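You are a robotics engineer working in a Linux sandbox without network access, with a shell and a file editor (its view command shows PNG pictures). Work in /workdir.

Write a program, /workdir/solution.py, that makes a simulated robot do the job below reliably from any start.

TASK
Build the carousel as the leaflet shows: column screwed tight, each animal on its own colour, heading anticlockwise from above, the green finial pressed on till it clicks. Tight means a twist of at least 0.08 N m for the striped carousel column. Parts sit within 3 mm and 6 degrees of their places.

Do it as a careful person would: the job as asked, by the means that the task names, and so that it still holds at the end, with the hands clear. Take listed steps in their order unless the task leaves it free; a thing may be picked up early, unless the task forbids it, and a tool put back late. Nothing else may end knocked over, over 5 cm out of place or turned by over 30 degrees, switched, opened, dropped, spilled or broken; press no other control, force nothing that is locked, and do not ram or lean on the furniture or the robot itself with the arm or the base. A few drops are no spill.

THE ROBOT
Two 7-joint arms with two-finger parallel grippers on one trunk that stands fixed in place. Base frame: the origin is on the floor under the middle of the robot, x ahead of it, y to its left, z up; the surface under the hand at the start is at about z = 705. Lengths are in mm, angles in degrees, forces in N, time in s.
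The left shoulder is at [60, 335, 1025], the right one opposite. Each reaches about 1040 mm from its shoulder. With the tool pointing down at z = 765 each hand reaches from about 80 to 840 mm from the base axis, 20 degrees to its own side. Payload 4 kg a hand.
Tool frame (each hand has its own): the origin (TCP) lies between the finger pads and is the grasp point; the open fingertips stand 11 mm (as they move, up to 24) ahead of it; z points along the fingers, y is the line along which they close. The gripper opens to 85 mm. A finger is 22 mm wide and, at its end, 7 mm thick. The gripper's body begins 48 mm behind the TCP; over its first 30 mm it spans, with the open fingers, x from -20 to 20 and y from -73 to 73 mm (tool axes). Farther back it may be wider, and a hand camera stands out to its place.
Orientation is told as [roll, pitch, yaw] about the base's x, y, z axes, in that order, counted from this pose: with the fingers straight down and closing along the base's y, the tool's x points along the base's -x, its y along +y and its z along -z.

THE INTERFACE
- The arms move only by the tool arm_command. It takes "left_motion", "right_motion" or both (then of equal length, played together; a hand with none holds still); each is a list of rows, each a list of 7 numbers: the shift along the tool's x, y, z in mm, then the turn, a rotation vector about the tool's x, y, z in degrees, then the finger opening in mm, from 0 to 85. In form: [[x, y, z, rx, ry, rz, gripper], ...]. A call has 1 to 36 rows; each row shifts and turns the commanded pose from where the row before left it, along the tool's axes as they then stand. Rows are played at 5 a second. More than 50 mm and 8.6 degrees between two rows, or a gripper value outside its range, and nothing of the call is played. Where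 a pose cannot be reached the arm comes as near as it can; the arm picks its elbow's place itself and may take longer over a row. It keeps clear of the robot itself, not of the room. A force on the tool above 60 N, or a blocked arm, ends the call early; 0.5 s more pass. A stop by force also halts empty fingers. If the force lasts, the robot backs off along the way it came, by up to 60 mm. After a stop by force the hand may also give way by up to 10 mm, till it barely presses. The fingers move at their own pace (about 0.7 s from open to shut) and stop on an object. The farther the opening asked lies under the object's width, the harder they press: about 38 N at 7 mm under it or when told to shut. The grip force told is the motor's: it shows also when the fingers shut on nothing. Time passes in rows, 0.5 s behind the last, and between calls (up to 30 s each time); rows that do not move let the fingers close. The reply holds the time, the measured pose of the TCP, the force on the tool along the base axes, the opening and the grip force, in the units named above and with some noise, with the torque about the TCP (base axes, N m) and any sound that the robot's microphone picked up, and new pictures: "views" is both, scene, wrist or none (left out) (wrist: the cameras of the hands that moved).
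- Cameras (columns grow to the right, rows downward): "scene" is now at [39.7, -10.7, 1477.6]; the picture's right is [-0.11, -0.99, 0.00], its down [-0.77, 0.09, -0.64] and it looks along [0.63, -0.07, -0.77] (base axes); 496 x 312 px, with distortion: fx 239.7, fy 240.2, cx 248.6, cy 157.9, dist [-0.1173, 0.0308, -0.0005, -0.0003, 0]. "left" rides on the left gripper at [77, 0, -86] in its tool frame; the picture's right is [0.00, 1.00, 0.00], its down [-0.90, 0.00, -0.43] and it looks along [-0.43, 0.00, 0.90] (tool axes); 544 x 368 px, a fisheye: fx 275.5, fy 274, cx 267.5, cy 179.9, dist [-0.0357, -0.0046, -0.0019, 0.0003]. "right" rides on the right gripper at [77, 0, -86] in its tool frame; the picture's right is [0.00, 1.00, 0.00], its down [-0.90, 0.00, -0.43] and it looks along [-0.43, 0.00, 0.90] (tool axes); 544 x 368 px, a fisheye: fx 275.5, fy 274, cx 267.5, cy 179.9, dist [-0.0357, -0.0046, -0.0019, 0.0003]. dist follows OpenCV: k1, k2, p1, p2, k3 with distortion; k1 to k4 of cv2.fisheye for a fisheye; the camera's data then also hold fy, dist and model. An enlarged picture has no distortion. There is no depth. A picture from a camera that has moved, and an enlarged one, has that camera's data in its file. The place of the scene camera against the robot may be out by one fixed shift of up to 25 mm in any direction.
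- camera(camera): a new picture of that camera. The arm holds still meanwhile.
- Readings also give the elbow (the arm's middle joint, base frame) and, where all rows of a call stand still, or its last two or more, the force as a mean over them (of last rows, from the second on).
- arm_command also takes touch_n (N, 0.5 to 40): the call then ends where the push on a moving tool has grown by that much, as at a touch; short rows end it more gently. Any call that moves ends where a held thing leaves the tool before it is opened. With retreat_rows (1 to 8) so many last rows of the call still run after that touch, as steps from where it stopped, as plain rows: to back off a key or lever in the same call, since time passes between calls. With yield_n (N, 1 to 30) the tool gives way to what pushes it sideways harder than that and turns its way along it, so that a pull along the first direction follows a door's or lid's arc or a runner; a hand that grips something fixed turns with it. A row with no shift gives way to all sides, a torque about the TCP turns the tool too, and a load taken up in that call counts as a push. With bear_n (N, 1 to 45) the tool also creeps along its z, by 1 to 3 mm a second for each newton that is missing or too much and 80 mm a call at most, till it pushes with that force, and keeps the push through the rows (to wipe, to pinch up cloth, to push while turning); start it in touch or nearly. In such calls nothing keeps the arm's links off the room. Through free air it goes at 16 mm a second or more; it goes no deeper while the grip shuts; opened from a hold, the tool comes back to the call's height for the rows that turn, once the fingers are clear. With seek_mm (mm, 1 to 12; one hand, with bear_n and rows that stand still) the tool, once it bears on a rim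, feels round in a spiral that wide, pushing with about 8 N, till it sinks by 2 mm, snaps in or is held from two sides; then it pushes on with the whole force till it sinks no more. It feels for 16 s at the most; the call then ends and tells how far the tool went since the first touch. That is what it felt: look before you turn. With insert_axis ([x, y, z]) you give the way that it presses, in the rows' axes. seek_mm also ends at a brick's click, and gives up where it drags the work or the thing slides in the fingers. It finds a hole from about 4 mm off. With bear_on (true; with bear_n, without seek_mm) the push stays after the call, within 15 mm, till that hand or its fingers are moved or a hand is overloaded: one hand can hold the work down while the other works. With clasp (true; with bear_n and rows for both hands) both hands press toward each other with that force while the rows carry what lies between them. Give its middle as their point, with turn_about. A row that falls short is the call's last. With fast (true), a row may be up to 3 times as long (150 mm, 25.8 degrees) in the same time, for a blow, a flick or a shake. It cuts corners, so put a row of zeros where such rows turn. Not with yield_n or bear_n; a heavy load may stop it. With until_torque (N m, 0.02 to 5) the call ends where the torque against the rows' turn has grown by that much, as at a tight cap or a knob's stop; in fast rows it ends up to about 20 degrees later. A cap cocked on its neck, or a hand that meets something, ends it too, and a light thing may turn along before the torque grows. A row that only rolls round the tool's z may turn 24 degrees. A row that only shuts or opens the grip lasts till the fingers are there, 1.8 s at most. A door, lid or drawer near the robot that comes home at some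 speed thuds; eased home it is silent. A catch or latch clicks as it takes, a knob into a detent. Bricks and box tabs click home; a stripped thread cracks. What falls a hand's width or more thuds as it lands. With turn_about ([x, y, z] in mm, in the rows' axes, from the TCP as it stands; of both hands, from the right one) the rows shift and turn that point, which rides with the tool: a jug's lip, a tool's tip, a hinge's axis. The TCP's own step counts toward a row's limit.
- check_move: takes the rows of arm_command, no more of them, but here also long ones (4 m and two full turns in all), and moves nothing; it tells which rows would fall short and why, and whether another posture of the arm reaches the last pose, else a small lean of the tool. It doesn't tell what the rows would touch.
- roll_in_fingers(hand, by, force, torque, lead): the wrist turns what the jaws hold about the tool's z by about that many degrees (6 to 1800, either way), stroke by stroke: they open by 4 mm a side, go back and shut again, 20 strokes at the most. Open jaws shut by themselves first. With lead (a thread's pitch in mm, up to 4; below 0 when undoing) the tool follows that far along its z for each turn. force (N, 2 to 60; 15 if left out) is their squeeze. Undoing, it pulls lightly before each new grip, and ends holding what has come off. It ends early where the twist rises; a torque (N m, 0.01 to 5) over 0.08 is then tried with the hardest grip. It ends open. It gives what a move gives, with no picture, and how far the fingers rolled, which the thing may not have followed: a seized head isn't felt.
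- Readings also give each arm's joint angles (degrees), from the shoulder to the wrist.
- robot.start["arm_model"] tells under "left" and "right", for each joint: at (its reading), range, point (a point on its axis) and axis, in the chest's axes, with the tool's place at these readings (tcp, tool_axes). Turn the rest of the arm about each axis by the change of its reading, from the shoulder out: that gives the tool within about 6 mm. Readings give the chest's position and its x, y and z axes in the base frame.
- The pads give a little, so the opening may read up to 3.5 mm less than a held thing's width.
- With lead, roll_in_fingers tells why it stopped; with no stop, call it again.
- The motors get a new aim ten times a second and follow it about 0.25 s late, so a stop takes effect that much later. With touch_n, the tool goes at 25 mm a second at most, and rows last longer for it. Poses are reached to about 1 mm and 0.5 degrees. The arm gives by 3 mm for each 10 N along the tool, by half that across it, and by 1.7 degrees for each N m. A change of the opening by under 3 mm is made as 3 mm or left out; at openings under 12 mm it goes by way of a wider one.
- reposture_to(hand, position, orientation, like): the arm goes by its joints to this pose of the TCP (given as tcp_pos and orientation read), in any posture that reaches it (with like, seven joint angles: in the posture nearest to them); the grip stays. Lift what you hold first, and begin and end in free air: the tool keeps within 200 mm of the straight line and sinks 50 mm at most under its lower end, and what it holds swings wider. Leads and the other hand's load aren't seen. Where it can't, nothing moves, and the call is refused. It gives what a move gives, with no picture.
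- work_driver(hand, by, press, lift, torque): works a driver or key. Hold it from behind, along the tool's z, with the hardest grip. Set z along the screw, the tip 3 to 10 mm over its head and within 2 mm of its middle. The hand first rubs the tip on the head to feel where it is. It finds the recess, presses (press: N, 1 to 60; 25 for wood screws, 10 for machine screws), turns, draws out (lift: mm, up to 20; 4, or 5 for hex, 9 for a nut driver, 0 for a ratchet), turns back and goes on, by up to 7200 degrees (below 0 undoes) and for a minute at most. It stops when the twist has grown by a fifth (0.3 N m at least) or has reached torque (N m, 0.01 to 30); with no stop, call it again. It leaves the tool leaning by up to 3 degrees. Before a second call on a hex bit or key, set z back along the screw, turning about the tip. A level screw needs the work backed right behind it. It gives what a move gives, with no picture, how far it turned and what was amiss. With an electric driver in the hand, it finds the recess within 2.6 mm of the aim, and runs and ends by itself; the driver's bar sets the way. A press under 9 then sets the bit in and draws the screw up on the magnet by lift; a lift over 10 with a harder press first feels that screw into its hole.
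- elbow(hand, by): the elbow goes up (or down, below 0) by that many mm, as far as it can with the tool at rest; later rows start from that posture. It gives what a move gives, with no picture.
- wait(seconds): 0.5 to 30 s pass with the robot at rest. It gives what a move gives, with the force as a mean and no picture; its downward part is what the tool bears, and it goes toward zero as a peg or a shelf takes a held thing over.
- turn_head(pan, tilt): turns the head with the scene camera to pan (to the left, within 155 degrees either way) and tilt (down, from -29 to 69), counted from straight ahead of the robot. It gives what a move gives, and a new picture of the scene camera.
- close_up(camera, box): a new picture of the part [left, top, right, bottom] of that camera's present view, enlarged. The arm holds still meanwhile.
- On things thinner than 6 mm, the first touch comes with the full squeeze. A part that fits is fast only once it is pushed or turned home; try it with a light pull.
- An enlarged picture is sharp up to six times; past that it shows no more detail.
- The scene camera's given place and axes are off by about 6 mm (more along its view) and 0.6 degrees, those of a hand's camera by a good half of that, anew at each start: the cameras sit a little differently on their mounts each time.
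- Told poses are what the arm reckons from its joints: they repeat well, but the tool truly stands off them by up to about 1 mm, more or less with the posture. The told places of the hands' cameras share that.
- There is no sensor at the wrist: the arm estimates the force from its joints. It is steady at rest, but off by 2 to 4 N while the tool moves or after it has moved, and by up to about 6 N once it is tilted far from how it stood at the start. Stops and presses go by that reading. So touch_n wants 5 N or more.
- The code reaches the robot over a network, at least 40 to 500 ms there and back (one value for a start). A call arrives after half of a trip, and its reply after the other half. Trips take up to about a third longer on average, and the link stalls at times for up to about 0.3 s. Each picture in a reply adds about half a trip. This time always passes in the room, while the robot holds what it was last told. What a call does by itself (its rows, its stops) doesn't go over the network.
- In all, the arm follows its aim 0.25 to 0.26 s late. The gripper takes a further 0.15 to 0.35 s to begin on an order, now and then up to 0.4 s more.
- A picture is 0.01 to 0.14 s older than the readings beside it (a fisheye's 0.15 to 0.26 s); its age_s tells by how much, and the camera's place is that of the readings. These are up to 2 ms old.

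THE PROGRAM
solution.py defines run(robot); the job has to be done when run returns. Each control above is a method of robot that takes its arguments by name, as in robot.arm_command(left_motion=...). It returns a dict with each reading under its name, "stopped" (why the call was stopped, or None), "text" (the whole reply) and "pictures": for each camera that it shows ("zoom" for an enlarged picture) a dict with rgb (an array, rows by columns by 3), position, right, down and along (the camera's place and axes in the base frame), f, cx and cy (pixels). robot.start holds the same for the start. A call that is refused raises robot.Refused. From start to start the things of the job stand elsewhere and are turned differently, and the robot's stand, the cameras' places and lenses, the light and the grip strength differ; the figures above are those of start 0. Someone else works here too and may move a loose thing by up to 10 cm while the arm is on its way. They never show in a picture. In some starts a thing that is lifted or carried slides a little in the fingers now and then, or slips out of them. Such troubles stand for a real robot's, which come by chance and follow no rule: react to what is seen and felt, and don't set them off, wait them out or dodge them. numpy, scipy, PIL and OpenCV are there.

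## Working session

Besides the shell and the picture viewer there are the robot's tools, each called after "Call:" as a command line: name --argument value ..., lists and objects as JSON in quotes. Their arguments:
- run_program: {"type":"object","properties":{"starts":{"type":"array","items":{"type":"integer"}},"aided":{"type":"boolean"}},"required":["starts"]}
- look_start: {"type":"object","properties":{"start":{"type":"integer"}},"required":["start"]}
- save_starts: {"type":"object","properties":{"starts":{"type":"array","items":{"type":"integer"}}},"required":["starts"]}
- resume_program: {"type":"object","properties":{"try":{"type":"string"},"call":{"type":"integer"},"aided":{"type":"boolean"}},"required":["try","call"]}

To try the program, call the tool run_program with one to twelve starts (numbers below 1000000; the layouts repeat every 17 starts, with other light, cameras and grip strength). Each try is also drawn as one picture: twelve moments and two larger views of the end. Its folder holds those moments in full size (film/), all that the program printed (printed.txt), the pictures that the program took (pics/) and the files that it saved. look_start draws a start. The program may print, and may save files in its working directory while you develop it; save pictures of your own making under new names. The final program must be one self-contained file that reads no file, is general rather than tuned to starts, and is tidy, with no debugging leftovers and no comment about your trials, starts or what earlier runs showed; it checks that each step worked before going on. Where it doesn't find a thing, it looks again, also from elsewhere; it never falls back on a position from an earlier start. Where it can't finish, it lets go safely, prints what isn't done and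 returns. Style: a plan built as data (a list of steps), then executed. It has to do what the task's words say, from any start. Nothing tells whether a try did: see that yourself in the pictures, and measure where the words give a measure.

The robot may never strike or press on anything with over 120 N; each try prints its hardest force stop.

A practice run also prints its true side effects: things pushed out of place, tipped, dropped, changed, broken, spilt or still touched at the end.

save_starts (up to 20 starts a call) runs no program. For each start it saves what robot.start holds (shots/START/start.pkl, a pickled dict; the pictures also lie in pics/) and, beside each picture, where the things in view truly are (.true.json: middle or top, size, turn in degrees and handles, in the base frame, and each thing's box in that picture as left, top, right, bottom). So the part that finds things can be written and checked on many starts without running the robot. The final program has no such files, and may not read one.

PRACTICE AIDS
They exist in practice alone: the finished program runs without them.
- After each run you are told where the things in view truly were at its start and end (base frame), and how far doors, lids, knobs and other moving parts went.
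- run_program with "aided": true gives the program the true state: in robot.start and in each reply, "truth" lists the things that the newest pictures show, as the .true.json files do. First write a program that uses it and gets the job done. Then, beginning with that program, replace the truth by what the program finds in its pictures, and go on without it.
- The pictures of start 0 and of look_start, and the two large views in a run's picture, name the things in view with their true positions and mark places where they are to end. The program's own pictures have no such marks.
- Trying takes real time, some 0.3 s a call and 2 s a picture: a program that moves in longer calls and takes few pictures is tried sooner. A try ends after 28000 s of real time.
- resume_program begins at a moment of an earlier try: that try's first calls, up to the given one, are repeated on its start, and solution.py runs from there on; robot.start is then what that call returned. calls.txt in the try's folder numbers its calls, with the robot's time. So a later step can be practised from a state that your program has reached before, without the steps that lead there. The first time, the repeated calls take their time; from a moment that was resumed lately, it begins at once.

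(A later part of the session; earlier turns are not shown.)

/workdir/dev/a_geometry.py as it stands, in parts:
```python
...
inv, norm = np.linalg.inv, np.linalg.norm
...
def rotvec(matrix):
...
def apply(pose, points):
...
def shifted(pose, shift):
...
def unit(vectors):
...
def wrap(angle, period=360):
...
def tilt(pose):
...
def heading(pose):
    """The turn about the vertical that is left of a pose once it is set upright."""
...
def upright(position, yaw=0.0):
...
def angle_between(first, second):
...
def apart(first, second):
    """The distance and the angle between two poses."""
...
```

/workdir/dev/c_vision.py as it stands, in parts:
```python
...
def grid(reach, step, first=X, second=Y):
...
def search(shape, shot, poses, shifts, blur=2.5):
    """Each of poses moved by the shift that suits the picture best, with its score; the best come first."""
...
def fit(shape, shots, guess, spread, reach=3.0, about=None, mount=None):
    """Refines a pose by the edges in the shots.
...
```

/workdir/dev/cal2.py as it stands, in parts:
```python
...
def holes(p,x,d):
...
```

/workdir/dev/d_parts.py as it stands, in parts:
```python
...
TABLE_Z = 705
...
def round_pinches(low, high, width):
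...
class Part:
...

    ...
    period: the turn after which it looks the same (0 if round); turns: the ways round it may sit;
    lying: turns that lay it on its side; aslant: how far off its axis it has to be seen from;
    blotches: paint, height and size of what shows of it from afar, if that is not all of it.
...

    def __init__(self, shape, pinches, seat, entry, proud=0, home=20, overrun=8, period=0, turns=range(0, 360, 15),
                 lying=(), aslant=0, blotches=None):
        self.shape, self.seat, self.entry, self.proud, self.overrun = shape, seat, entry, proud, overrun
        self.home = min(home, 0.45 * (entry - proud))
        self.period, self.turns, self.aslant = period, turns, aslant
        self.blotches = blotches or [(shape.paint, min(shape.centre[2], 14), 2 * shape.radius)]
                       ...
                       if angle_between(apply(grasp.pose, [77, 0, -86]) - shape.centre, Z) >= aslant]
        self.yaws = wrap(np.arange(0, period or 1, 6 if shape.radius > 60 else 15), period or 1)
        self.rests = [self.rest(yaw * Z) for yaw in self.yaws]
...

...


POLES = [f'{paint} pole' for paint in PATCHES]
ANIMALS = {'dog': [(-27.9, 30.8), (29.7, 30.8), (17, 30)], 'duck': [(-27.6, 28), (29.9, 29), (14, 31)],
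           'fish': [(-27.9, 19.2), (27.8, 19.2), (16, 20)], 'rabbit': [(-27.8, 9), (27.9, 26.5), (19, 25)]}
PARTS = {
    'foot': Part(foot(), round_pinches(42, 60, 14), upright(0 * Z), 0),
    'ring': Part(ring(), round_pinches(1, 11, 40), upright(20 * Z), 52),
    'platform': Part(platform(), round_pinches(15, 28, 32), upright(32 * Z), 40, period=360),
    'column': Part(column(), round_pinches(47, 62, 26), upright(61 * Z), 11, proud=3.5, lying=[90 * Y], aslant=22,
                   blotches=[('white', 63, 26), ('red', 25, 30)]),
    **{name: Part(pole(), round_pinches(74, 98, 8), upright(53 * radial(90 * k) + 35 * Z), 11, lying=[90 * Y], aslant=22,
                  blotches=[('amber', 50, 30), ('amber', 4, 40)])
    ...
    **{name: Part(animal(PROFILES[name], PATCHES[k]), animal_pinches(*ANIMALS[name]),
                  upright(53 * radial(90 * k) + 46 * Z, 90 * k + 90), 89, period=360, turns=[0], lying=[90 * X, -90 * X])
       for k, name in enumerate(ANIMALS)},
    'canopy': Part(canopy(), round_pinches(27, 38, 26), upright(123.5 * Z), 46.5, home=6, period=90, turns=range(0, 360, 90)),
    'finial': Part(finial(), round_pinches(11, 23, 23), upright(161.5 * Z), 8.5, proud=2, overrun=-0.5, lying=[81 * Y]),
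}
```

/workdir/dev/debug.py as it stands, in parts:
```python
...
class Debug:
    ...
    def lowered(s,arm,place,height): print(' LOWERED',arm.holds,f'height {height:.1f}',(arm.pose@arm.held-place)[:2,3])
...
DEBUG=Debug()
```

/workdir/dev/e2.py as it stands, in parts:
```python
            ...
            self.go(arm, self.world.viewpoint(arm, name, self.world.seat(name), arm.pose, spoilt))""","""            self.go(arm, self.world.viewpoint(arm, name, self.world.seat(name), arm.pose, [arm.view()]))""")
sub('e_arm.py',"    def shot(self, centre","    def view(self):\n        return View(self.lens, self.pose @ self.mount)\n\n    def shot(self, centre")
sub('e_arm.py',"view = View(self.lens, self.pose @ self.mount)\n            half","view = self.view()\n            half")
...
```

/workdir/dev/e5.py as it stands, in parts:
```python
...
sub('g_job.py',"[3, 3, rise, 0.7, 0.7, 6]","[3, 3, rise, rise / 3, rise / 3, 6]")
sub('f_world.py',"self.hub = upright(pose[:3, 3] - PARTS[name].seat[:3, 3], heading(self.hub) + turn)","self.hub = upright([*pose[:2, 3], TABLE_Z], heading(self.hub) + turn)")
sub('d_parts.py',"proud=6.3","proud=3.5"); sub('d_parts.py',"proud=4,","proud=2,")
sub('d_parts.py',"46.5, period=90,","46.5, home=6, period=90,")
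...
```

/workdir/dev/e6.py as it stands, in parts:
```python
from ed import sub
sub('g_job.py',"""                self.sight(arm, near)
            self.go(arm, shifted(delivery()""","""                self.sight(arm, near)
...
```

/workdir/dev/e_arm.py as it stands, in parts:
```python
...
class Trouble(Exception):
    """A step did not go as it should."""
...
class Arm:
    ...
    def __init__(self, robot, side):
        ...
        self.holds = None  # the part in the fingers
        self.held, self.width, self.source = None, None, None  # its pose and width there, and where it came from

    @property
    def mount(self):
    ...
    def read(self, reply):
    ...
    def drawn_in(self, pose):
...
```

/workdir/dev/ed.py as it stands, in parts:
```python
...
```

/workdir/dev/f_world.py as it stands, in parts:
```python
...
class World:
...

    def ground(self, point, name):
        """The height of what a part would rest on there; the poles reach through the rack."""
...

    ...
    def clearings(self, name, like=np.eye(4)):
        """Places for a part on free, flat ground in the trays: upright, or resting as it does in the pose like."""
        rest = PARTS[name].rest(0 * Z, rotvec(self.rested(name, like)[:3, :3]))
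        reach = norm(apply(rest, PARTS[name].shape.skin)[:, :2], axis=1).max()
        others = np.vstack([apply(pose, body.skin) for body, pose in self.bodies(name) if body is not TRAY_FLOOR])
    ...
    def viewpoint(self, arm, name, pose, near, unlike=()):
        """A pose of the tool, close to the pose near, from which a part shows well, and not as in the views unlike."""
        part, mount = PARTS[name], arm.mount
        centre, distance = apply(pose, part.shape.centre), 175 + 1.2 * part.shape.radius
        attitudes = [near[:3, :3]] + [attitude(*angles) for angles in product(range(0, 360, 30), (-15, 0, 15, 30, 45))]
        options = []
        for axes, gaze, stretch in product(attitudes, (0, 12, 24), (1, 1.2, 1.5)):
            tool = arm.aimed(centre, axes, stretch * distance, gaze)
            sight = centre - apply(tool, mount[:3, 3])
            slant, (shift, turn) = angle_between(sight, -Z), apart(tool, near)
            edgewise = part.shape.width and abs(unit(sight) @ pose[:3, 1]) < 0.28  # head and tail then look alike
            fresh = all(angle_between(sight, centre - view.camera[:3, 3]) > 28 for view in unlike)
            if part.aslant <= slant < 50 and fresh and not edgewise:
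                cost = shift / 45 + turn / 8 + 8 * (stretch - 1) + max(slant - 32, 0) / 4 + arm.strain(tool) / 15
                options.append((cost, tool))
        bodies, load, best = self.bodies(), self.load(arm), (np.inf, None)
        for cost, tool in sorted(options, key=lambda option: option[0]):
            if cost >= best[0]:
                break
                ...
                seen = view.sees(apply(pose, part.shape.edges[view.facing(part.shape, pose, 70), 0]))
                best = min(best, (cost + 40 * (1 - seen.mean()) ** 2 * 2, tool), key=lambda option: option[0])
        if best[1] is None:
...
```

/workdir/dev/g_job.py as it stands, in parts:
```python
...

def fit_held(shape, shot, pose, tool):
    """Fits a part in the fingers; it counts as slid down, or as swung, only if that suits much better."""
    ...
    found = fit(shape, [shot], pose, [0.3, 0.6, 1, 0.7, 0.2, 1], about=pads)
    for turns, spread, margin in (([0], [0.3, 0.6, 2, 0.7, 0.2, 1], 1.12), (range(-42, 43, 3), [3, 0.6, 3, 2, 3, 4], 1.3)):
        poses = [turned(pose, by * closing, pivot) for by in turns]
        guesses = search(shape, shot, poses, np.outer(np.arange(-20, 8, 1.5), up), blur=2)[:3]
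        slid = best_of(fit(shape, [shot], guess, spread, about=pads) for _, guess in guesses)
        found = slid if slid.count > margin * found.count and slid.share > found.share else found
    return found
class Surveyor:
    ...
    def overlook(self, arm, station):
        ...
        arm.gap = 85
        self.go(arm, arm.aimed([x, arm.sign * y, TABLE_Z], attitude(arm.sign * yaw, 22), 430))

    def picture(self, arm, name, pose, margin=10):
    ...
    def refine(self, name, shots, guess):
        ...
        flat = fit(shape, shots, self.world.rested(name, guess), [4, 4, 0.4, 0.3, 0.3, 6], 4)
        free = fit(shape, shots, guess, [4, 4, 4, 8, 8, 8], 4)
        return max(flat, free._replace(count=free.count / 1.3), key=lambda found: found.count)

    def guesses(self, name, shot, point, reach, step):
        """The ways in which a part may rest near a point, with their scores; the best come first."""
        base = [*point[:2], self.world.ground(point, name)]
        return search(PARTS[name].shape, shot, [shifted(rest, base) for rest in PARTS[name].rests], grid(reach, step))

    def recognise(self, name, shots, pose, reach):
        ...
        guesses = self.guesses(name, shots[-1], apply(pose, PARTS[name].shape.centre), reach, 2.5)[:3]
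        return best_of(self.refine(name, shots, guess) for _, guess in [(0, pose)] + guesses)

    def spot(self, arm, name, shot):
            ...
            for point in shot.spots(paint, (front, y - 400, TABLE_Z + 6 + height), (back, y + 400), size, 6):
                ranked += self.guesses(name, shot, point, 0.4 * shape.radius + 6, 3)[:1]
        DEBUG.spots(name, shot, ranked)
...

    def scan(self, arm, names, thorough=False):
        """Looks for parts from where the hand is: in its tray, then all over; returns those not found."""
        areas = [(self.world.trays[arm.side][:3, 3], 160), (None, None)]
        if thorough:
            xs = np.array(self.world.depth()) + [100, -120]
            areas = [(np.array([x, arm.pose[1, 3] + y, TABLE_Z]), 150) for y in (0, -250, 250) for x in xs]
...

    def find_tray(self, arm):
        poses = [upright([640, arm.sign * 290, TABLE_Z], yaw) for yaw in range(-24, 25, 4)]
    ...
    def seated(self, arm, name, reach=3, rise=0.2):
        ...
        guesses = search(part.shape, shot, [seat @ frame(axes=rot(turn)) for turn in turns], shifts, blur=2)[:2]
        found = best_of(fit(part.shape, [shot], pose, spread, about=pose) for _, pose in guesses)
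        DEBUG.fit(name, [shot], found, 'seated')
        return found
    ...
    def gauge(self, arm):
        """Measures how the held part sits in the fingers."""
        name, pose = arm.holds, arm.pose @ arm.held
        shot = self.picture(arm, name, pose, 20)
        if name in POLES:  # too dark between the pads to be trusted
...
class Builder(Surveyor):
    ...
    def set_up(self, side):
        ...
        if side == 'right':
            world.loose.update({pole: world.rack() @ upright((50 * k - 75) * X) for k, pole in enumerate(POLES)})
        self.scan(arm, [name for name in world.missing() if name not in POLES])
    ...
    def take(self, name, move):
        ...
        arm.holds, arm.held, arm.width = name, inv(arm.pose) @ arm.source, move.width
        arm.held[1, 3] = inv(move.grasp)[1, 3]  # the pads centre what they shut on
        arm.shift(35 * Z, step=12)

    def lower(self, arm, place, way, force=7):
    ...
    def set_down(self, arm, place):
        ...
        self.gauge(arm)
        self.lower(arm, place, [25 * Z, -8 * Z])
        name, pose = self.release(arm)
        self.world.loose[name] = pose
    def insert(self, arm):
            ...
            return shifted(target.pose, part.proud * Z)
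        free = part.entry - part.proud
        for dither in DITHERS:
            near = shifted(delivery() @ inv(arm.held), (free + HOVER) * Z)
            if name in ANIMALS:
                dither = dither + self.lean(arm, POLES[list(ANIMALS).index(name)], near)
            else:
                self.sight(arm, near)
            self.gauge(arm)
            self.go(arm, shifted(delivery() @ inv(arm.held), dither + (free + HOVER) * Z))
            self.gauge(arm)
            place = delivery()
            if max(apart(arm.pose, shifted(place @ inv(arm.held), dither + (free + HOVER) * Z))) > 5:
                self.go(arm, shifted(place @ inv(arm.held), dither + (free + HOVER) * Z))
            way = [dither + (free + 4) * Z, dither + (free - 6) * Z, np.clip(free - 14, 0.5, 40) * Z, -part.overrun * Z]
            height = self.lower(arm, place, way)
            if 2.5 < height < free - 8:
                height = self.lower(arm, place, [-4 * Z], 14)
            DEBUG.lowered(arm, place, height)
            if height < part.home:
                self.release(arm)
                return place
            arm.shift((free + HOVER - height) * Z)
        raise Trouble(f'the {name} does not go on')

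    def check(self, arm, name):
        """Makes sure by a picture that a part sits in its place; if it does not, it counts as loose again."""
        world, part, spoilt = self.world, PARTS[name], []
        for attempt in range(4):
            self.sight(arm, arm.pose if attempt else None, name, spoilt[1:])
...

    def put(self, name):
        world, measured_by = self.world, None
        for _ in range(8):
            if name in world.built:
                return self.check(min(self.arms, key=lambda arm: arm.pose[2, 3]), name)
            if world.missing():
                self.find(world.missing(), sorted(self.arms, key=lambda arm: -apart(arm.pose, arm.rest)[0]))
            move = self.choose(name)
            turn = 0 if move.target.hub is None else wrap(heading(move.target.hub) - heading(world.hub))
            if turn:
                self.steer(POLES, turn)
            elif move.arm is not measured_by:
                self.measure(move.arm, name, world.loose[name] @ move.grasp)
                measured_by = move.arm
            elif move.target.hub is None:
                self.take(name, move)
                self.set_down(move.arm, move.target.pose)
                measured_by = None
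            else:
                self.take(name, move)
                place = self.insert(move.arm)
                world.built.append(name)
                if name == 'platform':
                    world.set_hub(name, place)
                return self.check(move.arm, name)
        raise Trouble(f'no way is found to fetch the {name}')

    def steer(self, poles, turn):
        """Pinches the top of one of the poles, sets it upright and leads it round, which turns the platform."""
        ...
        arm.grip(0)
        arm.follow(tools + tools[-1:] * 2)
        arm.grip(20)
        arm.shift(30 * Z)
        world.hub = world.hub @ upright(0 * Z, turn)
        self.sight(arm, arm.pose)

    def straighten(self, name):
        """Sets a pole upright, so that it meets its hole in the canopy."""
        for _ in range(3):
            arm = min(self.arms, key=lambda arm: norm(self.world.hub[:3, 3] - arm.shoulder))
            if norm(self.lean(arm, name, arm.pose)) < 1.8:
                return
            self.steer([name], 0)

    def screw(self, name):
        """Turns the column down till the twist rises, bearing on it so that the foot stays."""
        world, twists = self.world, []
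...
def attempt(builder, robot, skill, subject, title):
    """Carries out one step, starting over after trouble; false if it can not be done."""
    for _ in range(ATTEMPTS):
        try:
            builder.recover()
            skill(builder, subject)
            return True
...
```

```bash
cd /workdir/dev; python3 - <<'EOF'
from ed import sub
# parts
sub('d_parts.py',"round_pinches(74, 98, 8)","round_pinches(60, 96, 8)")
sub('d_parts.py',"    lying: turns that lay it on its side;","    twin: a turn after which it looks nearly the same; lying: turns that lay it on its side;\n   ")
sub('d_parts.py',"lying=(), aslant=0, blotches=None):","twin=0, lying=(), aslant=0, blotches=None):")
sub('d_parts.py',"self.period, self.turns, self.aslant = period, turns, aslant","self.period, self.turns, self.twin, self.aslant = period, turns, twin, aslant\n        self.coarse = 2 if shape.radius > 60 else 1  # a big part is sought in bigger steps")
sub('d_parts.py',"6 if shape.radius > 60 else 15","6 if self.coarse > 1 else 15")
sub('d_parts.py',"period=360, turns=[0], lying","period=360, turns=[0], twin=180,\n                  lying")
sub('d_parts.py',"period=90, turns=range(0, 360, 90))","period=90,\n                   turns=range(0, 360, 90), twin=45)")
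# arm
sub('e_arm.py',"""        self.held, self.width, self.source = None, None, None  # its pose and width there, and where it came from
""","""        self.held, self.taken = None, None  # its pose there: as last measured, and as it was taken
        self.width, self.source = None, None  # its width, and where it came from
""")
# world
sub('f_world.py','''    def ground(self, point, name):''','''    def holes(self):
        return [self.rack() @ upright(x * X) for x in (-75, -25, 25, 75)]

    def ground(self, point, name):''')
sub('f_world.py','''        rest = PARTS[name].rest(0 * Z, rotvec(self.rested(name, like)[:3, :3]))
''','''        if name in POLES and tilt(like) < 45:
            return [Target(hole @ upright(0 * Z, yaw), 0, None) for hole in self.holes() for yaw in range(0, 360, 30)
                    if all(apart(hole, pose)[0] > 10 for pose in self.loose.values())]
        rest = PARTS[name].rest(0 * Z, rotvec(self.rested(name, like)[:3, :3]))
''')
sub('f_world.py','''        part, mount = PARTS[name], arm.mount
        centre, distance = apply(pose, part.shape.centre), 175 + 1.2 * part.shape.radius
        attitudes = [near[:3, :3]] + [attitude(*angles) for angles in product(range(0, 360, 30), (-15, 0, 15, 30, 45))]
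        options = []
        for axes, gaze, stretch in product(attitudes, (0, 12, 24), (1, 1.2, 1.5)):
            tool = arm.aimed(centre, axes, stretch * distance, gaze)
            sight = centre - apply(tool, mount[:3, 3])
            slant, (shift, turn) = angle_between(sight, -Z), apart(tool, near)
            edgewise = part.shape.width and abs(unit(sight) @ pose[:3, 1]) < 0.28  # head and tail then look alike
            fresh = all(angle_between(sight, centre - view.camera[:3, 3]) > 28 for view in unlike)
            if part.aslant <= slant < 50 and fresh and not edgewise:
                cost = shift / 45 + turn / 8 + 8 * (stretch - 1) + max(slant - 32, 0) / 4 + arm.strain(tool) / 15
                options.append((cost, tool))
''','''        part, mount = PARTS[name], arm.mount
        centre, distance = apply(pose, part.shape.centre), 175 + 1.2 * part.shape.radius
        attitudes = [near[:3, :3]] + [attitude(*angles) for angles in product(range(0, 360, 30), (-15, 0, 15, 30, 45))]
        aims = product(attitudes, (1, 1.2, 1.5), (0, 12, 24), (0, 25, -25) if arm.holds else [0])
        options = []
        for tool in [near] + [arm.aimed(centre, axes, far * distance, *gaze) for axes, far, *gaze in aims]:
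            sight = centre - apply(tool, mount[:3, 3])
            slant, (shift, turn) = angle_between(sight, -Z), apart(tool, near)
            edgewise = part.shape.width and abs(unit(sight) @ pose[:3, 1]) < 0.28  # head and tail then look alike
            fresh = all(angle_between(sight, centre - view.camera[:3, 3]) > 28 for view in unlike)
            if part.aslant <= slant < 50 and fresh and not edgewise:
                cost = shift / 45 + turn / 8 + 8 * max(norm(sight) / distance - 1, 0) + max(slant - 32, 0) / 4
                if arm.holds:  # what it holds is to stay well over the table
                    cost += max(self.depth()[0] + 110 - (tool @ arm.held)[0, 3], 0) / 6
                options.append((cost + arm.strain(tool) / 15, tool))
''')
sub('f_world.py',"cost + 40 * (1 - seen.mean()) ** 2 * 2, tool)","cost + 80 * (1 - seen.mean()) ** 2 / part.coarse, tool)")
# job
sub('g_job.py','''def fit_held(shape, shot, pose, tool):''','''def best_way_round(part, refine, poses):
    """The best of the fits from some poses, and from the twin of the best one."""
    found = best_of(map(refine, poses))
    return best_of([found, refine(found.pose @ upright(0 * Z, part.twin))]) if part.twin and found.count else found


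def fit_held(shape, shot, pose, tool):''')
sub('g_job.py','''    for turns, spread, margin in (([0], [0.3, 0.6, 2, 0.7, 0.2, 1], 1.12), (range(-42, 43, 3), [3, 0.6, 3, 2, 3, 4], 1.3)):
''','''    for turns, spread, margin in (([0], [0.3, 0.6, 2, 0.7, 0.2, 1], 1), (range(-42, 43, 3), [3, 0.6, 3, 2, 3, 4], 1.3)):
''')
sub('g_job.py',"if slid.count > margin * found.count and slid.share > found.share else found","if slid.count > 1.12 * found.count and slid.share > margin * found.share else found")
sub('g_job.py','''        self.go(arm, arm.aimed([x, arm.sign * y, TABLE_Z], attitude(arm.sign * yaw, 22), 430))
''','''        self.go(arm, arm.drawn_in(arm.aimed([x, arm.sign * y, TABLE_Z], attitude(arm.sign * yaw, 22), 430)))
''')
sub('g_job.py',"free = fit(shape, shots, guess, [4, 4, 4, 8, 8, 8], 4)","free = fit(shape, shots, guess, [4, 4, 4, 8, 8, 8], 4 * PARTS[name].coarse)")
sub('g_job.py','''    def guesses(self, name, shot, point, reach, step):
        """The ways in which a part may rest near a point, with their scores; the best come first."""
        base = [*point[:2], self.world.ground(point, name)]
        return search(PARTS[name].shape, shot, [shifted(rest, base) for rest in PARTS[name].rests], grid(reach, step))
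''','''    def guesses(self, name, shot, point, reach, step):
        """The ways in which a part may rest near a point, with their scores; the best come first."""
        part, base = PARTS[name], [*point[:2], self.world.ground(point, name)]
        return search(part.shape, shot, [shifted(rest, base) for rest in part.rests], grid(reach, step), max(step - 1, 2.5))
''')
sub('g_job.py','''        return best_of(self.refine(name, shots, guess) for _, guess in [(0, pose)] + guesses)
''','''        return best_way_round(PARTS[name], lambda guess: self.refine(name, shots, guess), [pose] + [g for _, g in guesses])
''')
sub('g_job.py',"0.4 * shape.radius + 6, 3)[:1]","0.4 * shape.radius + 6, 3 * PARTS[name].coarse)[:1]")
sub('g_job.py','''    def scan(self, arm, names, thorough=False):
        """Looks for parts from where the hand is: in its tray, then all over; returns those not found."""
        areas = [(self.world.trays[arm.side][:3, 3], 160), (None, None)]
        if thorough:
''','''    def scan(self, arm, names, near=None, thorough=False):
        """Looks for parts from where the hand is: near a point or in its tray, then all over; returns those not found."""
        areas = [(self.world.trays[arm.side][:3, 3] if near is None else near, 160), (None, None)]
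        if thorough:
''')
sub('g_job.py','''    def find_tray(self, arm):''','''    def find_again(self):
        """Looks for what has gone astray: first under the hand that was last at work."""
        arms = sorted(self.arms, key=lambda arm: -apart(arm.pose, arm.rest)[0])
        near = arms[0].pose[:3, 3] * [1, 1, 0] + TABLE_Z * Z
        self.overlook(arms[0], (near[0], arms[0].sign * near[1], 180))
        if self.scan(arms[0], self.world.missing(), near):
            self.find(self.world.missing(), arms)

    def find_tray(self, arm):''')
sub('g_job.py','''        found = best_of(fit(part.shape, [shot], pose, spread, about=pose) for _, pose in guesses)
''','''        found = best_way_round(part, lambda pose: fit(part.shape, [shot], pose, spread, about=pose), [g for _, g in guesses])
''')
sub('g_job.py',"name, pose = arm.holds, arm.pose @ arm.held\n        shot = self.picture(arm, name, pose, 20)","name, pose = arm.holds, arm.pose @ arm.taken\n        shot = self.picture(arm, name, arm.pose @ arm.held, 20)")
sub('g_job.py',"world.loose.update({pole: world.rack() @ upright((50 * k - 75) * X) for k, pole in enumerate(POLES)})","world.loose.update(zip(POLES, world.holes()))")
sub('g_job.py',"""the pads centre what they shut on
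""","""the pads centre what they shut on
        arm.taken = arm.held
""")
sub('g_job.py','''        self.lower(arm, place, [25 * Z, -8 * Z])
        name, pose''','''        for dither in DITHERS[:5]:
            if self.lower(arm, place, [dither + 25 * Z, dither - 8 * Z]) < 8:
                break
        name, pose''')
old=open('g_job.py').read()
a=old.index("        free = part.entry - part.proud\n"); b=old.index("    def check(self")
new='''        free = part.entry - part.proud
        for dither in DITHERS:
            near, lean = shifted(delivery() @ inv(arm.held), (free + HOVER) * Z), 0 * Z
            if name in ANIMALS:
                lean = self.lean(arm, POLES[list(ANIMALS).index(name)], near)
            else:
                self.sight(arm, near)
            for _ in range(3):
                self.gauge(arm)
                place = shifted(delivery(), dither)
                hover = shifted(place @ inv(arm.held), lean + (free + HOVER) * Z)
                if max(apart(arm.pose, hover)) < 5:
                    break
                self.go(arm, hover)
            way = [lean + (free + 4) * Z, lean + (free - 6) * Z, np.clip(free - 14, 0.5, 40) * Z, -part.overrun * Z]
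            height = self.lower(arm, place, way)
            if 2.5 < height < max(free - 8, 0.7 * free):  # it has begun to go on
                height = self.lower(arm, place, [-part.overrun / 2 * Z], 14)
            DEBUG.lowered(arm, place, height)
            if -6 < height < part.home:
                self.release(arm)
                return
            arm.shift((free + HOVER - height) * Z)
        raise Trouble(f'the {name} does not go on')

'''
old=old[:a]+new+old[b:]
a=old.index("    def put(self"); b=old.index("    def steer(self")
new='''    def put(self, name):
        world, measured_by = self.world, None
        for _ in range(12):
            arm = min(self.arms, key=lambda arm: (arm.holds != name, arm.pose[2, 3]))
            if arm.holds == name:
                self.insert(arm)
            if name in world.built:
                return self.check(arm, name)
            if world.missing():
                self.find_again()
            move = self.choose(name)
            turn = 0 if move.target.hub is None else wrap(heading(move.target.hub) - heading(world.hub))
            if turn:
                self.steer(POLES, turn)
            elif move.arm is not measured_by:
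                self.measure(move.arm, name, world.loose[name] @ move.grasp)
                measured_by = move.arm
            else:
                self.take(name, move)
                if move.target.hub is None:
                    self.set_down(move.arm, move.target.pose)
                    measured_by = None
        raise Trouble(f'no way is found to fetch the {name}')

'''
old=old[:a]+new+old[b:]
open('g_job.py','w').write(old)
sub('g_job.py','''            height = self.lower(arm, place, way)
            if 2.5 < height < max(free - 8, 0.7 * free):  # it has begun to go on
                height = self.lower(arm, place, [-part.overrun / 2 * Z], 14)
            DEBUG.lowered(arm, place, height)
            if -6 < height < part.home:
                self.release(arm)
                return
            arm.shift((free + HOVER - height) * Z)
''','''            try:
                height = self.lower(arm, place, way)
                if 2.5 < height < max(free - 8, 0.7 * free):  # it has begun to go on
                    height = self.lower(arm, place, [-part.overrun / 2 * Z], 14)
                DEBUG.lowered(arm, place, height)
                if -6 < height < part.home:
                    return self.release(arm)
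            finally:
                if not arm.holds:  # even one that slipped may have landed in its place
                    world.built.append(name)
                    if name == 'platform':
                        world.set_hub(name, place)
            arm.shift((free + HOVER - height) * Z)
''')
sub('g_job.py','''        arm.follow(tools + tools[-1:] * 2)
        arm.grip(20)
        arm.shift(30 * Z)
        world.hub = world.hub @ upright(0 * Z, turn)
        self.sight(arm, arm.pose)
''','''        hub = world.hub
        for first in range(0, len(tools), 3):
            piece = tools[first:first + 3]
            arm.follow(piece + piece[-1:])
            world.hub = hub @ upright(0 * Z, turn * (first + len(piece) - 1) / max(len(tools) - 1, 1))
            found = self.seated(arm, 'platform', 12)
            if good(found) and max(apart(found.pose, world.seat('platform'))) > 5:  # the foot is being dragged
                world.set_hub('platform', found.pose)
                break
        arm.grip(20)
        arm.shift(30 * Z)
        self.sight(arm, arm.pose)
''')
sub('g_job.py','''    for _ in range(ATTEMPTS):
        try:
            builder.recover()
''','''    for count in range(ATTEMPTS):
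        try:
            if count % 2 == 0:
                builder.recover()
''')
EOF
python3 build.py; grep -n "def release" -A9 g_job.py
```

```text
1704 lines
305:    def release(self, arm):
306-        name, shape = arm.holds, PARTS[arm.holds].shape
307-        if arm.force[2] > 3:
308-            arm.shift(0.3 * (arm.force[2] - 2) * Z)
309-        pose, arm.holds = arm.pose @ arm.held, None
310-        arm.grip(arm.width + 10)
311-        arm.shift(self.world.headroom(arm.pose, arm.gap, apply(pose, shape.skin)) * clear_way(arm.pose))
312-        return name, pose
313-
314-    def set_down(self, arm, place):
```

```bash
cd /workdir; ls; ls runs | tail -8; wc -l dev/*.py solution.py
```

```text
dev
pics
runs
shots
solution.py
start0
tmp
019_start14
019_start4
019_start8
020_start1
020_start2
020_start3
020_start4
021_start4
    98 dev/a_geometry.py
   217 dev/b_shapes.py
    50 dev/base0.py
    59 dev/base1.py
    72 dev/base2.py
    11 dev/build.py
   193 dev/c_vision.py
    44 dev/cal0.py
    22 dev/cal1.py
    20 dev/cal2.py
    50 dev/d_hand.py
    89 dev/d_parts.py
    73 dev/debug.py
    19 dev/e1.py
    96 dev/e2.py
     9 dev/e3.py
    29 dev/e4.py
    67 dev/e5.py
    50 dev/e6.py
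   144 dev/e_arm.py
     2 dev/ed.py
   249 dev/f_world.py
   586 dev/g_job.py
    26 dev/geo.py
    30 dev/lg.py
     7 dev/mkx.py
    19 dev/mont.py
    14 dev/plan_lying.py
    34 dev/plan_test.py
     8 dev/prof0.py
    27 dev/resume.py
    42 dev/t1.py
    52 dev/t10.py
    24 dev/t11.py
    10 dev/t12.py
    14 dev/t13.py
     8 dev/t14.py
    15 dev/t15.py
    28 dev/t16.py
    14 dev/t17.py
    12 dev/t18.py
    23 dev/t19.py
     9 dev/t2.py
    11 dev/t20.py
    12 dev/t21.py
    22 dev/t3.py
    19 dev/t4.py
    21 dev/t5.py
    16 dev/t6.py
    21 dev/t7.py
    15 dev/t8.py
    23 dev/t9.py
    14 dev/truth.py
     9 dev/vt.py
    47 dev/x0.py
    64 dev/x1.py
    18 dev/x2.py
    49 dev/x3.py
     2 dev/x3s.py
    60 dev/x4.py
    27 dev/x5.py
    11 dev/x6.py
  1703 solution.py
  4829 total
```

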